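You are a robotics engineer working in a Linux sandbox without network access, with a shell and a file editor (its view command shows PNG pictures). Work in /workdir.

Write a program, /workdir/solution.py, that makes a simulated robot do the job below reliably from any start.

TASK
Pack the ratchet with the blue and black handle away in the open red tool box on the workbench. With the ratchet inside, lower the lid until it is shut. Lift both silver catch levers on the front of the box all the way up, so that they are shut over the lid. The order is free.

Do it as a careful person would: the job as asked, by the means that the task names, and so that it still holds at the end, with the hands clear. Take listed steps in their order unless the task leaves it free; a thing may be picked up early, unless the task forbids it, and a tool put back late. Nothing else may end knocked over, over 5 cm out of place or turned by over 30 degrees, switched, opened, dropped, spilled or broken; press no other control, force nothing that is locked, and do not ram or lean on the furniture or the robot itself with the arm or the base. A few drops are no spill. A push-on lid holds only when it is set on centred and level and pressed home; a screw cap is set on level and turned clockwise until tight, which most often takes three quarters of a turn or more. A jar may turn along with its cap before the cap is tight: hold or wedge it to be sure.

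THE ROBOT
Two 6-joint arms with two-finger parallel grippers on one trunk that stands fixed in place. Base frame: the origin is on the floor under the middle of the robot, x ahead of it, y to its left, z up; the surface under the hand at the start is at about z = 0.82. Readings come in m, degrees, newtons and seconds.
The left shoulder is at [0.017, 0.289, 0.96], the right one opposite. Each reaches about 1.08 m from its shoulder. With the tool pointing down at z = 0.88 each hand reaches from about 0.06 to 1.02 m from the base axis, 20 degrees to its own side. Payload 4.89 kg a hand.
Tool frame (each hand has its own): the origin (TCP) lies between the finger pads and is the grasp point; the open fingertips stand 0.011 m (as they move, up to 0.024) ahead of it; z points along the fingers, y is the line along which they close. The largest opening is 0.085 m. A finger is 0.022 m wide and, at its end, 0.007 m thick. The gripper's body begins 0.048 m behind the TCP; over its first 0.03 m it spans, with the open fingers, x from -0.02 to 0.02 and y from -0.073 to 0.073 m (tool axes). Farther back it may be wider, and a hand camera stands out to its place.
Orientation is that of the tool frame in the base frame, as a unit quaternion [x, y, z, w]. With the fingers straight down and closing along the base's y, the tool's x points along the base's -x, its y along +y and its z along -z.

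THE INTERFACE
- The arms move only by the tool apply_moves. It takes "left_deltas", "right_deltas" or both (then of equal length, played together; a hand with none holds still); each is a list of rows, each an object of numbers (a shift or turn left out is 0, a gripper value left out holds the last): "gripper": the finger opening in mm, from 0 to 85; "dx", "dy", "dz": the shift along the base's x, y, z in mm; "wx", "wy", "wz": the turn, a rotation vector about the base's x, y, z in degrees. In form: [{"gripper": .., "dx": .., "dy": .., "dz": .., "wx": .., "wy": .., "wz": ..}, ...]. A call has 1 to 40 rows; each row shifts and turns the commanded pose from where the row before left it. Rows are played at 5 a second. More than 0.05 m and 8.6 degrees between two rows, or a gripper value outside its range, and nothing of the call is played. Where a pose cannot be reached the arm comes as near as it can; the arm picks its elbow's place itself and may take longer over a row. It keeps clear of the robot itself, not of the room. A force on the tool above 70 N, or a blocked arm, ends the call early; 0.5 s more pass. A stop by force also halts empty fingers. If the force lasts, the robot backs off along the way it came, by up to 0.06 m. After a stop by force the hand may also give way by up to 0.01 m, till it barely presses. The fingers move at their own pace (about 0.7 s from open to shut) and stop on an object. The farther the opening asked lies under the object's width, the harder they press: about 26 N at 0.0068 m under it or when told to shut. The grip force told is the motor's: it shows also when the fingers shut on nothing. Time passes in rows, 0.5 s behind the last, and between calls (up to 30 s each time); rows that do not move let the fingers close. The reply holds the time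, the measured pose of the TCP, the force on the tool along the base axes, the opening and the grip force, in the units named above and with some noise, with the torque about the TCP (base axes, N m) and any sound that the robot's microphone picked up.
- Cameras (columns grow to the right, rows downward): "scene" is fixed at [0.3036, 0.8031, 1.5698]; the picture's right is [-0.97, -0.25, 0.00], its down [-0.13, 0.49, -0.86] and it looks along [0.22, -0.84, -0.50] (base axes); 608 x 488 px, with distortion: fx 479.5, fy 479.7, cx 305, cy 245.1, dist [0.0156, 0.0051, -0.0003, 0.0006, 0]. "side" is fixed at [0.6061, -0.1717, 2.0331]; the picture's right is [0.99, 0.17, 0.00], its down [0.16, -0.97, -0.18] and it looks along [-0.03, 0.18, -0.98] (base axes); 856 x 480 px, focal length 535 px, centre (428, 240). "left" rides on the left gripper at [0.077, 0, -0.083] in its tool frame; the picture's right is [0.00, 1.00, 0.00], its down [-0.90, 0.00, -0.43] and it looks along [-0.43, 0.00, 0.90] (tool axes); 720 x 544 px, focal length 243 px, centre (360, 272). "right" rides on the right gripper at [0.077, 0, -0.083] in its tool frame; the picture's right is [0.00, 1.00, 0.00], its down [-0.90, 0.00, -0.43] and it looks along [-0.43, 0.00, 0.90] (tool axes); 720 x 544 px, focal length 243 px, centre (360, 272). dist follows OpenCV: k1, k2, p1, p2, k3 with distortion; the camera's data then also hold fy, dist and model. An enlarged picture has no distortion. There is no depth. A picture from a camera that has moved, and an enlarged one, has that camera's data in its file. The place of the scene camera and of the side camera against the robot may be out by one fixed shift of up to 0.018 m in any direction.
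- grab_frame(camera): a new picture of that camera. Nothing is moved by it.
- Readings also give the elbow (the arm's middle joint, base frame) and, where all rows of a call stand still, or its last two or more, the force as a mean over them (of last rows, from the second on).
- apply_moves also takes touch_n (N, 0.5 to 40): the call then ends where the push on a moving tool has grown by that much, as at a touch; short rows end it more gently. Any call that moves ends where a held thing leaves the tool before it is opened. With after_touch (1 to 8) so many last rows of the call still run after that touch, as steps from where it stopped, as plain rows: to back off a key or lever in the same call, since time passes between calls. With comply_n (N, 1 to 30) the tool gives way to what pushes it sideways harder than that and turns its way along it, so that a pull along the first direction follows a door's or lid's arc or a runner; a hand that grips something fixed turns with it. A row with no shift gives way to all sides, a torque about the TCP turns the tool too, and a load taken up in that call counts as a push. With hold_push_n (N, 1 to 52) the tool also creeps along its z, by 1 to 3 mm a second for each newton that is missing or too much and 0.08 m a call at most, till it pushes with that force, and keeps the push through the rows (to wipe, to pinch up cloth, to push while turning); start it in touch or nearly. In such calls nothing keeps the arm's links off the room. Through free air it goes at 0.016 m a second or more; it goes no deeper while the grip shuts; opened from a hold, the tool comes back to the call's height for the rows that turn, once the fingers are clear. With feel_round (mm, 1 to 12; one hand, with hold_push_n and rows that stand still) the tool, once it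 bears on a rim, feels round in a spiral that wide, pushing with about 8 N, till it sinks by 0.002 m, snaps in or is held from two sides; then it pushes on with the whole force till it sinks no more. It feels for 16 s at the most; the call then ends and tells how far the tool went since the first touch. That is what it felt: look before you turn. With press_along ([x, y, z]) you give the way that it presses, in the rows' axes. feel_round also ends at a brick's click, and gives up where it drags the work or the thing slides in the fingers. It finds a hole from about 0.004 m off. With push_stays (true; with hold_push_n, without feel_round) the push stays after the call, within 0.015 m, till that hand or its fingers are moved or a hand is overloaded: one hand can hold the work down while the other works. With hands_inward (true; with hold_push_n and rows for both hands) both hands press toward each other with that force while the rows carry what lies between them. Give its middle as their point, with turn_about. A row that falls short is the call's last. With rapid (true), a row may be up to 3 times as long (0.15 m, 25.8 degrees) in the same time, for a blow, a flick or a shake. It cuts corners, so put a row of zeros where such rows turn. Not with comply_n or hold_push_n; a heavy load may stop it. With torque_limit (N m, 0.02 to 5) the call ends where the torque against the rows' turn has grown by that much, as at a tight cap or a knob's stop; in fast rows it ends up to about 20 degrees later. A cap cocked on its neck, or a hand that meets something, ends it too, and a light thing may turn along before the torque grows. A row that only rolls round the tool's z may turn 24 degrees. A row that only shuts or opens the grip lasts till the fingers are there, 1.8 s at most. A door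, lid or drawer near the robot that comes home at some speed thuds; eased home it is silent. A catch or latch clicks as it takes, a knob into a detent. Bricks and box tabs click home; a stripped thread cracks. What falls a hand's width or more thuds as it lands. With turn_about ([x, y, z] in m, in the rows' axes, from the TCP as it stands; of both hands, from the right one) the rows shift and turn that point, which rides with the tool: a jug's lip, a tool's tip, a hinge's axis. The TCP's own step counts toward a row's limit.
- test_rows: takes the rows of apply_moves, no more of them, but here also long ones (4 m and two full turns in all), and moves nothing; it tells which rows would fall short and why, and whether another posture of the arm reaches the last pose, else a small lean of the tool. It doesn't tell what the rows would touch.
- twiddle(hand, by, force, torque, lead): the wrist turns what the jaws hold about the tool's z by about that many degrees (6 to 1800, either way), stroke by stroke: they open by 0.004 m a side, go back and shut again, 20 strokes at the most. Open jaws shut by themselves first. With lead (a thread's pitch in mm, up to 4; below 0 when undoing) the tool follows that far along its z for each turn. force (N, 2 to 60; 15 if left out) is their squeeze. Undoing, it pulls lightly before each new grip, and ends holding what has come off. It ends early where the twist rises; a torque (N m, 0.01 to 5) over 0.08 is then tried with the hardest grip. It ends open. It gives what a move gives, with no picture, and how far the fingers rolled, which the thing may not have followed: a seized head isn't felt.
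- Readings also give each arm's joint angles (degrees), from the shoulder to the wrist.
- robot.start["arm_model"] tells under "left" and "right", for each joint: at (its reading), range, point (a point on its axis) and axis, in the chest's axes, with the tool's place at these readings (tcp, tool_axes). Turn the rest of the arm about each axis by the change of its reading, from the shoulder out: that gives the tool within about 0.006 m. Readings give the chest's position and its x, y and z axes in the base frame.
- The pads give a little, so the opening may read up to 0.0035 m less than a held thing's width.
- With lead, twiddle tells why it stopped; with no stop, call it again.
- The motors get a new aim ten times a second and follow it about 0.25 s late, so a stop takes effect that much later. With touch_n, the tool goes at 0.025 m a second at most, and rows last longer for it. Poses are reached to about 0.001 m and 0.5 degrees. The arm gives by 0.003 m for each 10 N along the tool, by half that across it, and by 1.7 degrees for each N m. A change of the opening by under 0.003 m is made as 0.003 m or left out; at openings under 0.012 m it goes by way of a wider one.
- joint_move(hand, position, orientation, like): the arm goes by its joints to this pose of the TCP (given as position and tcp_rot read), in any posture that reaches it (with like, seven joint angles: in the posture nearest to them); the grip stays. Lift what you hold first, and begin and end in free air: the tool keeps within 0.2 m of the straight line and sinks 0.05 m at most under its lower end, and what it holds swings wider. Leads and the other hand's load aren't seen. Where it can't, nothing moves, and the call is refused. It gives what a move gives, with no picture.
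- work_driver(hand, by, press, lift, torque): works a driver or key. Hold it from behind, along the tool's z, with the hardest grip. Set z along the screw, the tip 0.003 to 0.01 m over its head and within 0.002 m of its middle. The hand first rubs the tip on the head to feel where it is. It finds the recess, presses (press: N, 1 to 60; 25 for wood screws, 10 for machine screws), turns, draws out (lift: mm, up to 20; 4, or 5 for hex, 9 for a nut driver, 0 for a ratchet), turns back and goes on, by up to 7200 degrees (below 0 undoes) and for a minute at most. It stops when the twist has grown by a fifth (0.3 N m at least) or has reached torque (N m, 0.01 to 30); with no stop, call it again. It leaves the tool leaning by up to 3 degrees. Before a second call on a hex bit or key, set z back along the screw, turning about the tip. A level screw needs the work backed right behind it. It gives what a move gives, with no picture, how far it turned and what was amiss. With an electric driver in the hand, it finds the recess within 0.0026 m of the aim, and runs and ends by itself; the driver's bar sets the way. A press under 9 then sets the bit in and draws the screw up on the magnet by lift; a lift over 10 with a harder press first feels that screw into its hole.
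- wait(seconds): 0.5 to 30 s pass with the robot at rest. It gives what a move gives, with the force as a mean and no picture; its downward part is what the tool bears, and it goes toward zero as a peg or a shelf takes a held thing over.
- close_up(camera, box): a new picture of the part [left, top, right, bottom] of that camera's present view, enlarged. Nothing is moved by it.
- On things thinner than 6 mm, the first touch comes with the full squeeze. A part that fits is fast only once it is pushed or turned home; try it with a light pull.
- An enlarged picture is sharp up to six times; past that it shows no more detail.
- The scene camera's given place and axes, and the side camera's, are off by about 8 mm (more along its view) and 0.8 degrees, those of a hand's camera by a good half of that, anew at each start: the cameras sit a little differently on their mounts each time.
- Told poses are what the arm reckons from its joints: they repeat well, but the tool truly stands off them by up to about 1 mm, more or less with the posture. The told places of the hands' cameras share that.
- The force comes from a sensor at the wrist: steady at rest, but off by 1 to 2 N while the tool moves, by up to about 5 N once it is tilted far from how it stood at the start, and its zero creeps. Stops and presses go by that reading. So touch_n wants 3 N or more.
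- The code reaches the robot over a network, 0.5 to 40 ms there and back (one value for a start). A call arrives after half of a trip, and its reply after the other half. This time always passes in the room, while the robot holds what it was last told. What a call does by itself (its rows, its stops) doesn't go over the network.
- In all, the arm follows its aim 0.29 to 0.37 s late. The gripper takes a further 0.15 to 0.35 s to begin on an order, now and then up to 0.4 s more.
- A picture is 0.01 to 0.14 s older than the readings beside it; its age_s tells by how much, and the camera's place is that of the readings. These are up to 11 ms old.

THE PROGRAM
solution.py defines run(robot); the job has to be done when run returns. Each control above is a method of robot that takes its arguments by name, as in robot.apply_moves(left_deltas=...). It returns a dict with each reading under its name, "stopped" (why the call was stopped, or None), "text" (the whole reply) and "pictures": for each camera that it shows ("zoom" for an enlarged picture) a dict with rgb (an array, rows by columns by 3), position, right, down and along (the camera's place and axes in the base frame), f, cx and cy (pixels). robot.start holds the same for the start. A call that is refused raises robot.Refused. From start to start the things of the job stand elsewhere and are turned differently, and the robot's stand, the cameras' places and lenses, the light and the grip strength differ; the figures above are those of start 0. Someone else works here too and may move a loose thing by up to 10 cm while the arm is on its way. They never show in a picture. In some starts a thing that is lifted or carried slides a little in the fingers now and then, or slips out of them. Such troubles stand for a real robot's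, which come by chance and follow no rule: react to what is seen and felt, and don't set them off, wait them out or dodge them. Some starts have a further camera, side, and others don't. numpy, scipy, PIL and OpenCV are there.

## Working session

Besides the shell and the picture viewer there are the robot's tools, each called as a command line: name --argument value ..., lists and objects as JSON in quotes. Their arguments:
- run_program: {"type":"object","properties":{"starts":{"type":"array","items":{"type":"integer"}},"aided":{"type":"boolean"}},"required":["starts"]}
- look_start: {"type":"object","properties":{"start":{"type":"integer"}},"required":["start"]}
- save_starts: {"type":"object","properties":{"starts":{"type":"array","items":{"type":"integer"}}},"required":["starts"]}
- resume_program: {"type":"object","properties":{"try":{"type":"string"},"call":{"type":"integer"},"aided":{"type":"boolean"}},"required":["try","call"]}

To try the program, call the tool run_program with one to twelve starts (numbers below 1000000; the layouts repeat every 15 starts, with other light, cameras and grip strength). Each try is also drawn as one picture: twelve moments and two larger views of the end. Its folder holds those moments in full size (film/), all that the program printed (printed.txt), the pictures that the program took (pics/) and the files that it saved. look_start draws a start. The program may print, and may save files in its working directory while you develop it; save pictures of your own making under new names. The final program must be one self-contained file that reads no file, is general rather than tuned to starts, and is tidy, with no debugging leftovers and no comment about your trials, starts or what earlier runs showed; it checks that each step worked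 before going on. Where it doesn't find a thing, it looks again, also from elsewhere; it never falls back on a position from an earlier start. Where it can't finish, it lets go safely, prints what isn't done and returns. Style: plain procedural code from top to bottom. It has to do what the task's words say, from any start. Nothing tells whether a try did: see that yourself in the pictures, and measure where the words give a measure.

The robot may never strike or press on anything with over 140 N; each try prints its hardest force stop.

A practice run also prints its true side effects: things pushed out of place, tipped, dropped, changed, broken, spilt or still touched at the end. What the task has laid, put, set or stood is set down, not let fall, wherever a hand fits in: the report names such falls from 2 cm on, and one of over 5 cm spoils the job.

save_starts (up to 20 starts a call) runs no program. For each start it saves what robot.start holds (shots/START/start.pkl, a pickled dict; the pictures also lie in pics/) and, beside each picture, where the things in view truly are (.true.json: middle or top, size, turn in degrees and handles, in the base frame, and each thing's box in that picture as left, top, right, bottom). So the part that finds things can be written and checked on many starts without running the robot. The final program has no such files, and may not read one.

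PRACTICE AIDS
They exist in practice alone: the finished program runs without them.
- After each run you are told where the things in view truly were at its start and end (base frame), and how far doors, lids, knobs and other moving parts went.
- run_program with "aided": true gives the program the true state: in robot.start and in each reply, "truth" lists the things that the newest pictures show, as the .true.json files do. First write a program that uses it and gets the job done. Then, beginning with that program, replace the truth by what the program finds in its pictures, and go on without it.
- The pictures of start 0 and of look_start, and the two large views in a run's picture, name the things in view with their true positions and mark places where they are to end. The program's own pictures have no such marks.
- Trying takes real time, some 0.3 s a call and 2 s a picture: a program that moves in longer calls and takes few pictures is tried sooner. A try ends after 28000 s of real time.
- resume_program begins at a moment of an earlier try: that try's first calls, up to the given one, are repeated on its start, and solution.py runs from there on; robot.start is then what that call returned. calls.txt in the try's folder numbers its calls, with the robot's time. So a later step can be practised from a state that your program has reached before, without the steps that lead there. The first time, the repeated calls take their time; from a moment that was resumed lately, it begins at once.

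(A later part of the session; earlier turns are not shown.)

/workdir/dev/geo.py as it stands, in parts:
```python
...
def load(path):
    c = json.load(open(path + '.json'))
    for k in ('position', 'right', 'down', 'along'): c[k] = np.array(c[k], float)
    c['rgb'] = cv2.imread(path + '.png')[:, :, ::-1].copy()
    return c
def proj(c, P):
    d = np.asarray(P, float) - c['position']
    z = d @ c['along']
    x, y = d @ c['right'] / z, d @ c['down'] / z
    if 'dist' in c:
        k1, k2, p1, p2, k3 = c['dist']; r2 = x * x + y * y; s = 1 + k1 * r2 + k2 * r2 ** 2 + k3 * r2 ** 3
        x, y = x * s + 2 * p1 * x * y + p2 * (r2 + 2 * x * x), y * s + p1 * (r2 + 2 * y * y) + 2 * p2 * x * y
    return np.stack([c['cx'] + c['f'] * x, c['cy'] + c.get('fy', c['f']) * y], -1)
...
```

```bash
cd /workdir; python3 - <<'EOF'
import pickle, json, glob, os, sys, numpy as np, cv2
sys.path.insert(0,'dev')
from geo import *
tiles=[]
for s in sorted(int(x) for x in os.listdir('shots')):
    d=pickle.load(open(f'shots/{s}/start.pkl','rb'))
    T={}
    for c in d['pictures']:
        for o in json.load(open(f'shots/{s}/pics/000_{c}.true.json'))['things']: T[o['name']]=o
    if s in (0,15,30,1035,1050,1,16,1036,7,22,1042): print(s, list(d['pictures']), T['ratchet']['centre'], T['ratchet']['yaw'], T['tool box']['top'], T['tool box']['yaw'], d['right_position'])
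    for h in ('right','left'):
        p=d['pictures'][h]; u=proj(p,T['ratchet']['centre']).astype(int)
        tiles.append(cv2.getRectSubPix(p['rgb'],(128,128),(float(u[0]),float(u[1]))))
while len(tiles)%14: tiles.append(tiles[0]*0)
cv2.imwrite('view/a.png',np.vstack([np.hstack(tiles[i:i+14]) for i in range(0,len(tiles),14)])[:,:,::-1])
EOF
```

```text
0 ['scene', 'right', 'left', 'side'] [0.35, -0.161, 0.836] 106.0 [0.68, 0.08, 0.822] 90.0 [0.3777, -0.0858, 1.3102]
1 ['scene', 'right', 'left', 'side'] [0.355, 0.046, 0.836] -165.0 [0.73, 0.18, 0.822] 90.0 [0.385, -0.0433, 1.3106]
7 ['scene', 'right', 'left', 'side'] [0.459, -0.355, 0.836] -38.0 [0.741, 0.165, 0.822] 84.0 [0.369, -0.1197, 1.3101]
15 ['scene', 'right', 'left', 'side'] [0.35, -0.161, 0.836] 106.0 [0.68, 0.08, 0.822] 90.0 [0.3781, -0.0865, 1.3106]
16 ['scene', 'right', 'left', 'side'] [0.355, 0.046, 0.836] -165.0 [0.73, 0.18, 0.822] 90.0 [0.379, -0.0835, 1.3101]
22 ['scene', 'right', 'left', 'side'] [0.459, -0.355, 0.836] -38.0 [0.741, 0.165, 0.822] 84.0 [0.3737, -0.1061, 1.3105]
30 ['scene', 'right', 'left', 'side'] [0.35, -0.161, 0.836] 106.0 [0.68, 0.08, 0.822] 90.0 [0.379, -0.0812, 1.3101]
1035 ['scene', 'right', 'left', 'side'] [0.35, -0.161, 0.836] 106.0 [0.68, 0.08, 0.822] 90.0 [0.3697, -0.1181, 1.3389]
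1036 ['scene', 'right', 'left', 'side'] [0.355, 0.046, 0.836] -165.0 [0.73, 0.18, 0.822] 90.0 [0.3855, -0.0524, 1.3653]
1042 ['scene', 'right', 'left', 'side'] [0.459, -0.355, 0.836] -38.0 [0.741, 0.165, 0.822] 84.0 [0.3767, -0.0945, 1.3107]
1050 ['scene', 'right', 'left', 'side'] [0.35, -0.161, 0.836] 106.0 [0.68, 0.08, 0.822] 90.0 [0.3697, -0.119, 1.3105]
```

View /workdir/view/a.png

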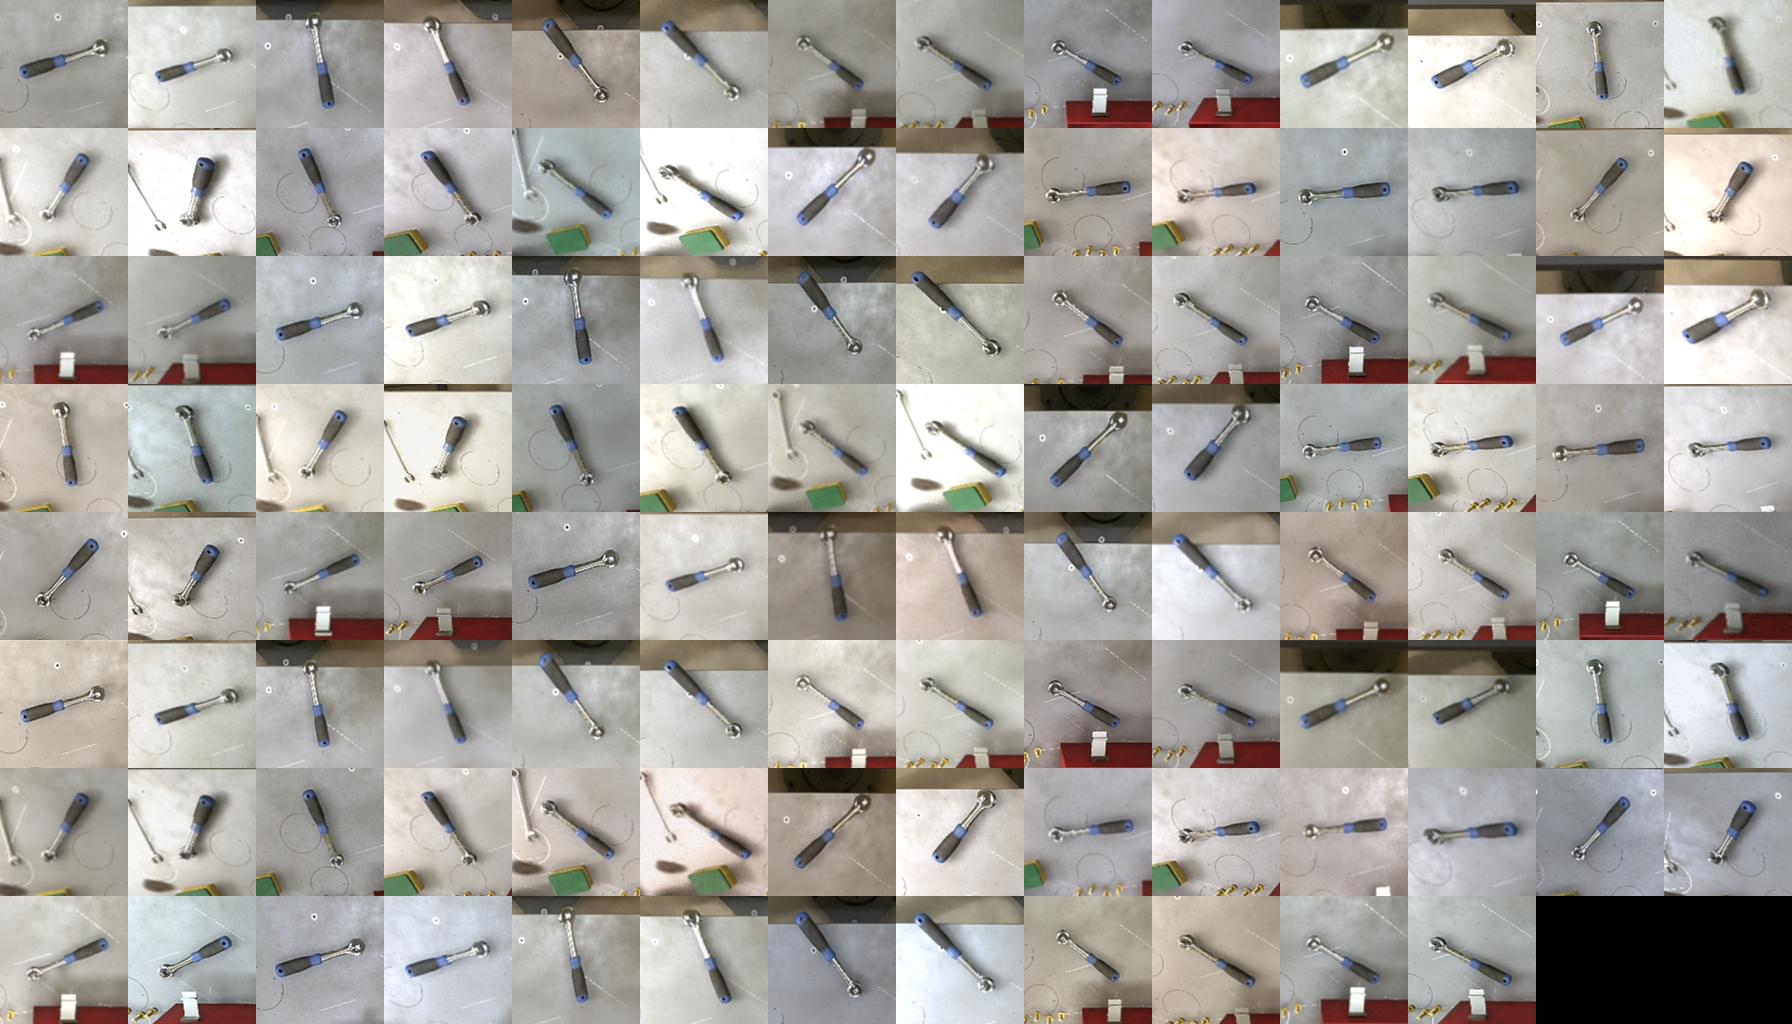

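```bash
cd /workdir; cat > dev/p1_head.py <<'EOF'
"""Packs the ratchet into the red tool box, lowers the lid and shuts both catches.

Lengths are in m and angles in degrees. A pose is (TCP position, Rotation) in the base frame.
The box frame stands on the bench under the middle of the box: x points from the catches to
the hinge, y to the left. A box is the array [x, y, z, yaw, lid angle]. A ratchet is (place of
its blue collar, unit vector towards its head).
"""
from itertools import combinations, product

import cv2
import numpy as np
from scipy.ndimage import map_coordinates
from scipy.optimize import least_squares, minimize
from scipy.spatial.transform import Rotation as Rot

BENCH_Z = 0.82
UP = np.array([0.0, 0.0, 1.0])
SIDES = {"left": 1, "right": -1}

# The tool box, in its own frame, with the lid shut.
BODY = ((-0.1, -0.2, 0.0), (0.1, 0.2, 0.125))
LID = ((-0.1, -0.2, 0.125), (0.1, 0.2, 0.173))
HINGE = np.array([0.103, 0.0, 0.125])
TAB_END, TAB_MIDDLE, TAB_TOP = -0.114, 0.147, 0.150
LEVER_Y = 0.12
LEVER_PIVOT = np.array([-0.1035, 0.0, 0.092])
LEVER_FACE, LEVER_TOP = -0.1145, 0.154

# The ratchet, measured from its collar along its axis.
BUTT, CAP, BALANCE, HEAD = -0.09, -0.079, 0.038, 0.11
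AXIS_HEIGHT = 0.012

# The hand and the arm.
DOWN = Rot.from_quat([0, 1, 0, 0])
FINGERTIP = 0.024
FINGER_HALF_WIDTH = 0.011
LONGEST_STRETCH = 0.795


# ---------------------------------------------------------------- geometry

def spin(axis, angle):
    return Rot.from_euler(axis, angle, degrees=True)


def unit(vector):
    return vector / np.linalg.norm(vector)


def wrap(angle):
    return (angle + 180) % 360 - 180


def bearing(vector):
    return np.degrees(np.arctan2(vector[1], vector[0]))


def to_base(box, points):
    return spin("z", box[3]).apply(points) + box[:3]


def to_box(box, points):
    return spin("z", -box[3]).apply(points - box[:3])


def swung(points, pivot, angle):
    """Points of the box frame, turned about an axis along y through the pivot."""
    return spin("y", angle).apply(np.asarray(points) - pivot) + pivot


def box_corners(box):
    """The eight corners of the body, then those of the lid, in the base frame."""
    body, lid = (np.array(list(product(*zip(*part)))) for part in (BODY, LID))
    return to_base(box, np.vstack([body, swung(lid, HINGE, box[4])]))


def inside_box(box, ratchet):
    collar, axis = ratchet
    ends = to_box(box, collar + np.outer([BUTT, HEAD], axis))
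    return bool(np.all(np.abs(ends[:, :2]) < np.array(BODY[1][:2]) + 0.005))


# ---------------------------------------------------------------- pictures

def prepared(picture, hand):
    """The picture with its colour cast taken out and the colour maps that the finders use."""
    rgb = picture["rgb"].astype(np.float32)
    top, low = rgb.max(2), rgb.min(2)
    grey = (top - low < 0.2 * top) & (top > 70) & (top < 240)
    if grey.mean() > 0.03:
        rgb /= np.median(rgb[grey] / rgb[grey][:, 1:2], axis=0)
    rgb = cv2.GaussianBlur(rgb, (0, 0), 0.7)
    red, green, blue = cv2.split(rgb)
    return dict(picture, hand=hand, rgb=rgb, chroma=red - green,
                red=(red - green - np.abs(green - blue)) / (red + 20),
                blue=np.minimum(blue - red, 1.6 * (blue - green)) / (blue + 25))


def remounted(picture, mount):
    """The picture with its camera shifted by mount[:3] and turned by mount[3:], in its own axes."""
    axes = np.array([picture["right"], picture["down"], picture["along"]])
    right, down, along = Rot.from_rotvec(mount[3:], degrees=True).as_matrix() @ axes
    return dict(picture, position=picture["position"] + mount[:3] @ axes,
                right=right, down=down, along=along)


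def project(picture, points):
    offset = points - picture["position"]
    scale = picture["f"] / np.maximum(offset @ picture["along"], 0.02)
    return np.stack([picture["cx"] - 0.5 + scale * (offset @ picture["right"]),
                     picture["cy"] - 0.5 + scale * (offset @ picture["down"])], -1)


def sight_line(picture, pixel):
    x, y = (pixel + 0.5 - [picture["cx"], picture["cy"]]) / picture["f"]
    return picture["along"] + x * picture["right"] + y * picture["down"]


def sample(image, pixels):
    """Values of a one-channel image at the pixels; NaN outside it."""
    return map_coordinates(image, [pixels[..., 1], pixels[..., 0]], order=1, cval=np.nan)


def behind_hand(picture):
    """Pixels that may show the camera's own hand: dark, not red, and low in the picture."""
    mask = (picture["rgb"].max(2) < 90) & (picture["red"] < 0.25)
    mask[:int(0.53 * len(mask))] = False
    return mask


# ---------------------------------------------------------------- finding the box

def search_box(pictures):
    """The box whose silhouette best covers the red of the pictures, to about a centimetre."""
    shrink = 4
    masks = []
    for picture in pictures:
        worth = np.where(behind_hand(picture), 0, np.where(picture["red"] > 0.25, 1, -1))
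        masks.append(cv2.resize(worth.astype(np.float32), None, fx=1 / shrink, fy=1 / shrink,
                                interpolation=cv2.INTER_AREA))

    def cost(place, lid):
        corners = box_corners([place[0], place[1], BENCH_Z, place[2], lid])
        total = 0.0
        for picture, mask in zip(pictures, masks):
            pixels = (project(picture, corners) + 0.5) / shrink - 0.5
            cover = np.zeros(mask.shape, np.uint8)
            for part in (pixels[:8], pixels[8:]):
                hull = cv2.convexHull(np.round(16 * part).astype(np.int32))
                cv2.fillConvexPoly(cover, hull, 1, shift=4)
            total -= float(mask[cover > 0].sum())
        return total

    best = (0.0, None)
    for lid in (105, 0):
        grid = product(np.arange(0.4, 1.05, 0.06), np.arange(-0.6, 0.65, 0.08), [0.0])
        first = np.array(min(grid, key=lambda place: cost(place, lid)))
        simplex = first + np.vstack([np.zeros(3), np.diag([0.04, 0.04, 15])])
        found = minimize(cost, first, args=(lid,), method="Nelder-Mead",
                         options=dict(initial_simplex=simplex, maxfev=150))
        if found.fun < best[0]:
            best = (found.fun, np.array([found.x[0], found.x[1], BENCH_Z, found.x[2], lid]))
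    return best[1]


def outline(picture, box, reach):
    """Looks across the model's silhouette, reach pixels to each side, for the edge of the red.

    Returns rows of (corner, corner, share of the way between them, edge pixel, outward normal)
    and the number of places that were open to view.
    """
    corners = box_corners(box)
    pixels = project(picture, corners).astype(np.float32)
    ahead = (corners - picture["position"]) @ picture["along"] > 0.03
    hulls = [cv2.convexHull(pixels[k:k + 8], returnPoints=False)[:, 0] + k for k in (0, 8)]
    rows = []
    for hull, other in (hulls, hulls[::-1]):
        for i, j in zip(hull, np.roll(hull, 1)):
            run_x, run_y = pixels[j] - pixels[i]
            length = np.hypot(run_x, run_y)
            if length < 10 or not ahead[i] or not ahead[j]:
                continue
            normal = np.array([run_y, -run_x]) / length
            normal *= np.sign(normal @ (pixels[i] - pixels[hull].mean(0)))
            for share in np.linspace(0.05, 0.95, int(min(length / 5, 40))):
                pixel = project(picture, corners[i] + share * (corners[j] - corners[i]))
                if cv2.pointPolygonTest(pixels[other], (pixel + 2 * normal).tolist(), True) < -4:
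                    rows.append([i, j, share, *pixel, *normal])
    rows = np.reshape(rows, (-1, 7))
    steps = np.arange(-reach - 3, reach + 3.1, 0.5)
    lines = rows[:, None, 3:5] + steps[:, None] * rows[:, None, 5:7]
    chroma, red = sample(picture["chroma"], lines), sample(picture["red"], lines)
    open_view = sample(behind_hand(picture).astype(np.float32), lines)[:, 12:] < 0.5
    edge = open_view & (red[:, :-12] > 0.25) & (red[:, 12:] < 0.15)
    fall = np.nan_to_num(chroma[:, 5:-7] - chroma[:, 7:-5])
    index = np.arange(len(rows))
    peak = np.argmax(np.where(edge, fall, 0)[:, 1:-1], axis=1) + 1
    before, at, after = (fall[index, peak + k] for k in (-1, 0, 1))
    offset = steps[peak + 6] + 0.25 * (before - after) / np.minimum(before - 2 * at + after, -1e-3)
    rows[:, 3:5] += offset[:, None] * rows[:, 5:7]
    keep = edge[index, peak] & (at > 6) & (at >= before) & (at >= after)
    return rows[keep], int(open_view[:, 2 * reach].sum())


def fit_box(pictures, box, mounts, trust):
    """Fits the box and the cameras' mounts to the silhouettes.

    trust scales how far the mounts may move. Returns the box, the mounts, and whether the
    model then lies on the edges in every picture.
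    """
    guess = np.concatenate([box, [0.0], mounts["left"], mounts["right"]])
    guess[2] = BENCH_Z
    spread = np.concatenate([[0.1, 0.1, 0.002, 30, 30, 0.3],
                             np.tile(np.repeat([0.003, 0.3], 3), 2) / trust])

    def camera(picture, x):
        return remounted(picture, x[6:12] if picture["hand"] == "left" else x[12:])

    def misses(x, edges):
        corners = box_corners(x[:5])
        result = []
        for picture, (rows, _) in zip(pictures, edges):
            first, second = corners[rows[:, 0].astype(int)], corners[rows[:, 1].astype(int)]
            pixels = project(camera(picture, x), first + rows[:, 2:3] * (second - first))
            result.append(np.sum((pixels - rows[:, 3:5]) * rows[:, 5:7], axis=1) + x[5])
        return result

    def residuals(x, edges, scale):
        miss = np.concatenate(misses(x, edges))
        damped = np.sign(miss) * scale * np.sqrt(np.log1p((miss / scale) ** 2))
        return np.concatenate([damped, (x - guess) / spread])

    x = guess
    for reach in (14, 7, 3):
        edges = [outline(camera(picture, x), x[:5], reach) for picture in pictures]
        x = least_squares(residuals, x, x_scale=spread, args=(edges, reach / 5), max_nfev=15).x
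    hits = [np.sum(np.abs(miss) < 1.5) for miss in misses(x, edges)]
    good = sum(hits) >= 40 and all(hit >= 0.5 * seen - 5 for hit, (_, seen) in zip(hits, edges))
    DEBUG('fit', x[:5].round(4), 'hits', [(int(h), s) for h, (_, s) in zip(hits, edges)], good)
    return x[:5], {"left": x[6:12], "right": x[12:]}, good


# ---------------------------------------------------------------- finding the ratchet

def blue_spots(picture):
    """Blue patches as (middle pixel, place at the height of a lying ratchet's axis, area)."""
    mask = (picture["blue"] > 0.16).astype(np.uint8)
    mask = cv2.morphologyEx(mask, cv2.MORPH_CLOSE, np.ones((3, 3), np.uint8))
    count, labels, stats, _ = cv2.connectedComponentsWithStats(mask)
    spots = []
    for label in np.flatnonzero(stats[1:, cv2.CC_STAT_AREA] >= 8) + 1:
        patch = labels == label
        moments = cv2.moments(cv2.convexHull(cv2.findNonZero(patch.astype(np.uint8))))
        if moments["m00"] == 0 or picture["blue"][patch].max() < 0.24:
            continue
        pixel = np.array([moments["m10"], moments["m01"]]) / moments["m00"]
        line = sight_line(picture, pixel)
        if line[2] > -0.3:
            continue
        depth = (BENCH_Z + AXIS_HEIGHT - picture["position"][2]) / line[2]
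        area = patch.sum() * (depth / picture["f"]) ** 2 / np.linalg.norm(line)
        if 3e-5 < area < 1.3e-3:
            spots.append((pixel, picture["position"] + depth * line, area))
    return spots


def strip(picture, start, axis, along, across):
    """Colours on a level grid laid from start along the axis: along x across x 3."""
    grid = (start + np.asarray(along)[:, None, None] * axis
            + np.asarray(across)[:, None] * np.cross(UP, axis))
    pixels = project(picture, grid)
    return np.stack([sample(channel, pixels) for channel in cv2.split(picture["rgb"])], -1)


def shaft_evidence(picture, start, axis):
    """How strongly something narrow stands out from its background beyond start."""
    colours = strip(picture, start, axis, np.arange(0.02, 0.1, 0.004),
                    [-0.023, *np.linspace(-0.008, 0.008, 9), 0.023])
    middle, flanks = colours[:, 1:-1, None], colours[:, None, [0, -1]]
    contrast = np.abs(middle - flanks).max(3).min(2).mean(1) / (flanks.max((1, 2, 3)) + 20)
    return float(np.nan_to_num(contrast).mean())


def find_ratchet(picture):
    """The ratchet, as two blue patches with the black grip between and a shaft beyond one."""
    best = (0.0, None)
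    for first, second in combinations(blue_spots(picture), 2):
        span = np.linalg.norm(second[1] - first[1])
        if not 0.8 < span / -CAP < 1.25:
            continue
        axis = unit(second[1] - first[1])
        colours = strip(picture, first[1], axis, span * np.linspace(0.3, 0.7, 7),
                        [-0.024, -0.007, 0, 0.007, 0.024]).max(2)
        grip, around = np.median(colours[:, 1:4]), np.median(colours[:, [0, 4]].max(1))
        if not grip < 0.8 * around:
            continue
        for cap, collar, way in ((first, second, axis), (second, first, -axis)):
            score = (1 + shaft_evidence(picture, collar[1], way) - shaft_evidence(picture, cap[1], -way)
                     + 0.08 * np.log(collar[2] / cap[2]) - abs(span / -CAP - 1))
            if score > best[0]:
                best = (score, (collar[1], way))
                INFO.update(span=span, areas=(collar[2], cap[2]), grip=grip / around, ev=(shaft_evidence(picture, collar[1], way), shaft_evidence(picture, cap[1], -way)))
    return best[1]
EOF
cat > dev/tv.py <<'EOF'
import pickle, json, glob, os, sys, time
INFO={}
def DEBUG(*a): INFO['dbg']=a
exec(open('/workdir/dev/p1_head.py').read())
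def truth_of(s,d):
    T={}
    for c in d['pictures']:
        for o in json.load(open(f'/workdir/shots/{s}/pics/000_{c}.true.json'))['things']: T[o['name']]=o
    return T
if __name__=='__main__':
  for s in sorted(int(x) for x in os.listdir('shots')):
    d=pickle.load(open(f'shots/{s}/start.pkl','rb')); T=truth_of(s,d)
    pics=[prepared(d['pictures'][h],h) for h in ('left','right')]
    t=time.time(); b0=search_box(pics); t1=time.time()-t
    tb=np.array([*T['tool box']['top'][:2],.82,T['tool box']['yaw']-90,105])
    b,m,good=fit_box(pics,b0,{h:np.zeros(6) for h in SIDES},1)
    K=np.array([1000,1000,1000,1,1])
    out=f"{s:4d} {t1:.1f}s {((b0-tb)*K).round(0)} {((b-tb)*K).round(1)} {INFO['dbg'][3]} {good}"
    a=np.radians(T['ratchet']['yaw']); ax=np.array([np.cos(a),np.sin(a),0]); c=np.array(T['ratchet']['centre'])
    for p in pics:
        r=find_ratchet(remounted(p,m[p['hand']]))
        if r is None: out+=' | NONE'; continue
        out+=f" | {(r[0]-c)@ax*1000:.0f} {(r[0]-c)@np.cross(UP,ax)*1000:.0f} {wrap(bearing(r[1])-T['ratchet']['yaw']):.0f}d sp{INFO['span']*1000:.0f} a{INFO['areas'][0]*1e6:.0f}/{INFO['areas'][1]*1e6:.0f} g{INFO['grip']:.2f} e{INFO['ev'][0]:.2f}/{INFO['ev'][1]:.2f}"
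    print(out)
EOF
python3 dev/tv.py
```

```text
   0 0.4s [14.  2.  0.  2.  0.] [-0.2  0.8  0.5 -0.  -0.2] [(78, 98), (80, 98)] True | -11 4 -0d sp84 a505/259 g0.38 e0.15/0.02 | -9 2 -0d sp83 a573/406 g0.41 e0.17/0.02
   1 0.4s [ 6. -0.  0.  2.  0.] [ 1.   1.  -0.5 -0.1  0.8] [(72, 90), (78, 88)] True | -7 -3 -1d sp83 a494/407 g0.41 e0.16/0.01 | -10 -1 -0d sp82 a531/410 g0.47 e0.15/0.01
   2 0.2s [11.  6.  0. -0.  0.] [-0.   1.5  0.4  0.2 -0.5] [(79, 88), (75, 86)] True | -15 1 1d sp84 a504/361 g0.42 e0.10/0.02 | -9 -1 -0d sp82 a562/390 g0.43 e0.22/0.04
   3 0.2s [ 13. -11.   0.   1.   0.] [ 3.1 -6.9  1.3  0.  -0.5] [(79, 101), (51, 57)] True | -1 5 -1d sp83 a494/433 g0.43 e0.15/0.03 | -7 4 -1d sp83 a545/379 g0.44 e0.08/0.06
   4 0.2s [11. -4.  0.  1.  0.] [ 6.  -2.3 -2.4  0.  -0.8] [(75, 82), (80, 94)] True | -10 4 -1d sp82 a528/446 g0.59 e0.15/0.07 | -12 5 -1d sp83 a569/386 g0.55 e0.12/0.05
   5 0.2s [8. 6. 0. 0. 0.] [ 0.2 -1.7 -0.5 -0.  -3.9] [(62, 72), (93, 111)] True | -13 1 -1d sp84 a551/325 g0.42 e0.24/0.00 | -12 2 -0d sp82 a534/454 g0.39 e0.20/0.01
   6 0.2s [ 1. -5.  0.  2.  0.] [-0.9 -5.1 -1.2  0.1  0. ] [(60, 69), (66, 76)] True | -5 3 -3d sp83 a345/248 g0.36 e0.10/0.06 | -10 5 -1d sp83 a520/383 g0.49 e0.13/0.04
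   7 0.2s [12.  3.  0. -0.  0.] [ 3.5  0.1  0.4 -0.2  0.9] [(55, 65), (79, 92)] True | -4 0 1d sp82 a255/486 g0.35 e0.17/0.05 | -9 -2 -0d sp82 a481/518 g0.50 e0.11/0.05
   8 0.2s [ 5.  7.  0. -1.  0.] [-0.9  4.2 -0.7  0.3 -0.1] [(56, 64), (74, 81)] True | -10 4 1d sp82 a466/360 g0.34 e0.13/0.02 | -7 3 0d sp82 a533/474 g0.46 e0.16/0.02
   9 0.3s [14. -6.  0.  2.  0.] [ 6.2 -3.6 -1.4  0.  -0.5] [(71, 85), (76, 89)] True | -5 7 -2d sp82 a405/494 g0.36 e0.14/0.02 | -10 2 -1d sp82 a567/488 g0.47 e0.15/0.01
  10 0.3s [ 9. -1.  0.  2.  0.] [ 1.6 -0.8 -0.2 -0.1 -2.1] [(71, 83), (74, 81)] True | -10 2 -1d sp84 a549/329 g0.42 e0.13/0.02 | -7 -0 -0d sp82 a571/489 g0.40 e0.20/0.02
  11 0.3s [10. -2.  0.  1.  0.] [ 2.8 -4.9  0.2 -0.1 -1. ] [(62, 71), (89, 103)] True | -1 -0 -0d sp83 a344/545 g0.48 e0.26/0.08 | -4 0 -0d sp82 a543/488 g0.49 e0.22/0.03
  12 0.3s [12.  2.  0.  0.  0.] [ 3.2  1.  -0.2  0.3 -0.6] [(77, 88), (102, 116)] True | -8 -1 -0d sp81 a414/527 g0.47 e0.29/0.07 | -10 3 1d sp82 a591/469 g0.48 e0.26/0.02
  13 0.3s [12.  1.  0.  1.  0.] [ 3.9 -6.6 -1.5  0.3 -1.8] [(54, 61), (79, 89)] True | 0 0 0d sp82 a355/514 g0.45 e0.18/0.04 | 1 -2 -0d sp82 a481/499 g0.51 e0.11/0.03
  14 0.3s [14.  5.  0. -0.  0.] [ 3.9  2.9  0.7  0.2 -1.2] [(87, 103), (92, 108)] True | -7 0 -0d sp82 a496/513 g0.52 e0.09/0.03 | -10 3 -0d sp83 a592/423 g0.46 e0.11/0.03
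  15 0.3s [10. -1.  0.  0.  0.] [ 2.2  1.6 -0.5  0.3  0.6] [(74, 86), (78, 89)] True | -13 -1 -0d sp85 a467/227 g0.38 e0.17/0.01 | -10 -3 0d sp83 a576/419 g0.41 e0.17/0.02
  16 0.3s [12.  1.  0.  0.  0.] [ 3.  -0.3  1.3 -0.3 -0.4] [(82, 94), (83, 90)] True | -7 0 -1d sp83 a491/392 g0.45 e0.11/0.03 | -10 -0 -0d sp83 a568/421 g0.48 e0.16/0.02
  17 0.3s [ 0. -2.  0.  1.  0.] [-5.3 -1.  -0.6  0.2  1.4] [(64, 70), (72, 78)] True | -17 2 1d sp84 a527/322 g0.41 e0.16/0.02 | -14 2 -0d sp82 a559/391 g0.38 e0.19/0.09
  18 0.3s [11. -2.  0.  0.  0.] [ 0.5 -4.6  1.3  0.1 -0.4] [(86, 103), (70, 77)] True | -4 3 -1d sp82 a530/458 g0.45 e0.16/0.03 | -5 2 -0d sp84 a574/404 g0.46 e0.11/0.05
  19 0.3s [ 7. -6.  0.  0.  0.] [ 0.9 -2.8 -0.  -0.  -2. ] [(77, 94), (90, 100)] True | -4 -1 -1d sp82 a475/431 g0.55 e0.13/0.05 | -8 2 -1d sp83 a579/396 g0.59 e0.13/0.05
  20 0.3s [10. -3.  0.  0.  0.] [ 3.3 -2.4 -0.5 -0.4 -1.4] [(96, 112), (100, 114)] True | -13 -1 -1d sp84 a536/281 g0.44 e0.25/0.00 | -12 -1 -0d sp82 a567/481 g0.41 e0.20/0.01
  21 0.3s [18.  7.  0.  1.  0.] [ 1.6 -0.5 -0.3 -0.2 -0.7] [(36, 44), (58, 66)] True | -9 -6 -2d sp82 a466/333 g0.43 e0.12/0.04 | -9 -2 -1d sp83 a542/371 g0.49 e0.16/0.03
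  22 0.3s [11.  1.  0.  0.  0.] [ 2.1  0.9  0.   0.2 -0. ] [(87, 97), (74, 80)] True | -3 1 1d sp84 a289/478 g0.42 e0.17/0.05 | -6 1 1d sp83 a451/512 g0.51 e0.13/0.04
  23 0.3s [17.  1.  0. -0.  0.] [ 1.5 -2.8  1.2  0.1 -0.4] [(81, 94), (64, 71)] True | -12 -5 0d sp82 a437/314 g0.31 e0.15/0.02 | -9 -5 0d sp83 a525/437 g0.43 e0.12/0.02
  24 0.3s [19.  6.  0.  1.  0.] [ 7.2  4.5 -0.2  0.2  3.2] [(49, 59), (75, 88)] True | -19 -5 -2d sp81 a390/443 g0.37 e0.14/0.02 | -17 2 -1d sp81 a488/446 g0.48 e0.14/0.01
  25 0.3s [12. -2.  0. -0.  0.] [ 2.5 -0.8 -0.5 -0.  -0.2] [(65, 77), (85, 99)] True | -11 1 -1d sp83 a547/362 g0.41 e0.15/0.03 | -10 -1 1d sp82 a522/459 g0.40 e0.21/0.02
  26 0.3s [ 9. -4.  0. -1.  0.] [ 0.6 -5.3  0.6 -0.1 -0.8] [(61, 72), (83, 99)] True | 0 -3 -0d sp83 a396/574 g0.49 e0.29/0.07 | -4 -3 -0d sp83 a565/493 g0.49 e0.19/0.02
  27 0.3s [10. -1.  0. -0.  0.] [ 3.1 -1.8  0.   0.6 -0.7] [(81, 96), (102, 115)] True | -3 1 -0d sp82 a436/557 g0.47 e0.30/0.06 | -5 2 -1d sp82 a583/462 g0.49 e0.23/0.02
  28 0.3s [11.  2.  0. -1.  0.] [ 2.9  1.6 -0.6 -0.1  0.3] [(66, 76), (83, 93)] True | -7 4 0d sp83 a391/570 g0.44 e0.19/0.04 | -7 3 0d sp82 a529/505 g0.47 e0.18/0.04
  29 0.3s [ 8. -7.  0. -0.  0.] [ 3.  -2.4 -0.5 -0.2 -0.6] [(72, 84), (79, 92)] True | -5 0 -1d sp82 a515/512 g0.50 e0.15/0.02 | -7 1 -1d sp82 a579/380 g0.43 e0.13/0.03
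  30 0.3s [ 2. -4.  0.  1.  0.] [-3.8 -3.7 -1.1 -0.2  0.5] [(82, 102), (86, 105)] True | -13 7 -1d sp84 a531/292 g0.41 e0.15/0.02 | -11 6 -0d sp84 a591/409 g0.44 e0.20/0.02
  31 0.3s [13.  5.  0.  2.  0.] [ 1.3  5.2  1.4 -0.3 -0.5] [(78, 104), (64, 89)] True | -7 -6 -1d sp84 a477/368 g0.42 e0.14/0.01 | -11 -4 -0d sp84 a505/362 g0.50 e0.11/0.01
  32 0.2s [12.  1.  0. -1.  0.] [ 2.5 -3.9  0.2 -0.2 -1. ] [(75, 86), (75, 83)] True | -15 -1 0d sp84 a501/355 g0.39 e0.10/0.02 | -10 -1 -1d sp81 a558/382 g0.40 e0.19/0.07
  33 0.2s [13.  4.  0.  1.  0.] [ 1.3  0.2 -0.8  0.2  1. ] [(59, 68), (72, 80)] True | -9 -1 -0d sp81 a521/436 g0.45 e0.13/0.03 | -10 1 -1d sp84 a533/356 g0.47 e0.11/0.04
  34 0.2s [11. -3.  0. -0.  0.] [ 3.3  0.5  0.  -0.2 -2.4] [(76, 94), (89, 100)] True | -9 -1 -2d sp82 a480/434 g0.56 e0.13/0.05 | -13 1 -1d sp83 a566/365 g0.53 e0.14/0.05
1035 0.2s [20.  4.  0. -0.  0.] [ 6.2 -0.2  0.9  0.1 -0.9] [(81, 98), (89, 105)] True | -15 -2 -1d sp84 a461/210 g0.37 e0.18/0.02 | -12 -5 0d sp84 a576/439 g0.43 e0.20/0.02
1036 0.2s [18. -5.  0.  1.  0.] [ 9.  -5.7 -2.   0.1 -0.1] [(74, 83), (82, 91)] True | -13 8 -1d sp82 a478/380 g0.45 e0.10/0.02 | -16 7 -0d sp82 a542/422 g0.49 e0.12/0.02
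1037 0.2s [12. -1.  0.  1.  0.] [-4.8 -4.1  1.4  0.1 -0. ] [(61, 70), (81, 96)] True | -18 3 0d sp84 a544/367 g0.42 e0.11/0.02 | -18 2 -1d sp83 a585/424 g0.42 e0.15/0.07
1038 0.2s [ 8. -9.  0.  1.  0.] [ 3.2 -3.9 -1.   0.6  1.3] [(58, 69), (74, 84)] True | -6 3 -0d sp82 a491/441 g0.47 e0.14/0.04 | -8 4 -1d sp83 a556/376 g0.45 e0.10/0.05
1039 0.2s [15.  3.  0.  0.  0.] [ 7.6  0.8 -1.3  0.3 -0.8] [(71, 80), (87, 94)] True | -12 5 -1d sp82 a516/437 g0.60 e0.12/0.05 | -14 6 -1d sp84 a575/350 g0.55 e0.15/0.05
1040 0.2s [14. -1.  0. -1.  0.] [ 1.9 -6.  -1.1 -0.5 -0.3] [(56, 63), (95, 118)] True | -15 2 -1d sp83 a511/284 g0.37 e0.18/0.01 | -12 3 -1d sp82 a552/491 g0.44 e0.20/0.01
1041 0.3s [17.  4.  0.  0.  0.] [ 0.6 -2.4  0.9  0.1  2.1] [(29, 41), (60, 76)] True | -12 -6 -2d sp83 a444/315 g0.36 e0.11/0.05 | -10 3 -0d sp84 a559/402 g0.45 e0.14/0.04
1042 0.3s [4. 2. 0. 1. 0.] [-3.2  2.7 -1.5  0.5  0.2] [(33, 44), (54, 63)] True | -10 6 1d sp82 a266/476 g0.34 e0.18/0.08 | -10 -1 0d sp82 a443/482 g0.48 e0.11/0.04
1043 0.2s [5. 7. 0. 2. 0.] [-2.7  5.2 -0.7  0.5 -2.2] [(44, 55), (50, 57)] True | -5 7 1d sp82 a468/333 g0.36 e0.13/0.01 | -7 3 1d sp82 a527/473 g0.47 e0.16/0.01
1044 0.2s [ 8. 11.  0.  1.  0.] [ 1.6  8.4 -1.3  0.6 -1. ] [(52, 62), (66, 76)] True | -15 -6 -1d sp81 a368/412 g0.37 e0.15/0.02 | -16 -0 -1d sp82 a536/443 g0.48 e0.17/0.01
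1045 0.2s [ 5.  2.  0. -0.  0.] [-0.9  1.8 -1.6 -0.1  1.8] [(63, 71), (77, 87)] True | -6 -0 -0d sp83 a529/332 g0.41 e0.18/0.02 | -5 -1 0d sp82 a509/439 g0.41 e0.22/0.01
1046 0.3s [7. 3. 0. 0. 0.] [ 0.6  1.3 -0.9  0.1 -0.6] [(62, 69), (78, 89)] True | -7 0 0d sp82 a382/560 g0.49 e0.26/0.07 | -10 -1 -0d sp82 a577/494 g0.50 e0.15/0.03
1047 0.2s [12. -6.  0.  2.  0.] [ 0.3 -1.4 -0.2  0.2 -1.3] [(95, 123), (91, 107)] True | -5 -3 -0d sp82 a389/571 g0.44 e0.33/0.06 | -9 -2 1d sp82 a564/418 g0.41 e0.20/0.02
1048 0.3s [11.  1.  0. -0.  0.] [ 5.  -0.8 -0.8 -0.  -1.9] [(75, 91), (78, 91)] True | -3 1 0d sp82 a436/638 g0.47 e0.16/0.03 | -8 1 -0d sp82 a567/536 g0.45 e0.20/0.04
1049 0.2s [10.  6.  0. -0.  0.] [ 2.8 -1.5 -1.2 -0.3 -1. ] [(74, 89), (82, 98)] True | -7 2 -1d sp82 a482/543 g0.49 e0.20/0.03 | -9 1 -1d sp82 a545/405 g0.48 e0.09/0.02
1050 0.2s [8. 1. 0. 0. 0.] [ 1.3 -5.8  0.7 -0.  -2.4] [(67, 77), (93, 110)] True | -18 4 -1d sp85 a506/256 g0.41 e0.16/0.02 | -15 1 -0d sp83 a594/438 g0.46 e0.22/0.02
1051 0.2s [10.  2.  0.  0.  0.] [ 2.3  1.6 -4.1 -0.   0.3] [(59, 69), (74, 84)] True | -11 -3 -1d sp83 a480/366 g0.41 e0.13/0.01 | -12 -0 0d sp82 a530/430 g0.48 e0.13/0.02
1052 0.2s [ 5.  1.  0. -0.  0.] [-4.1 -6.3  1.3 -0.2 -0.4] [(75, 85), (79, 97)] True | -20 2 -0d sp85 a561/340 g0.38 e0.12/0.02 | -17 -2 -0d sp83 a591/407 g0.44 e0.15/0.04
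1053 0.2s [6. 8. 0. 1. 0.] [ 0.5  0.9 -0.2  0.2  0. ] [(53, 61), (75, 91)] True | -8 -1 -1d sp82 a471/404 g0.44 e0.17/0.03 | -10 1 0d sp84 a554/341 g0.45 e0.12/0.06
1054 0.2s [11.  1.  0. -1.  0.] [ 7.1 -2.  -0.9 -0.2 -1.1] [(79, 89), (80, 92)] True | -10 5 -1d sp82 a488/474 g0.55 e0.19/0.04 | -13 4 -1d sp83 a565/349 g0.55 e0.12/0.02
```

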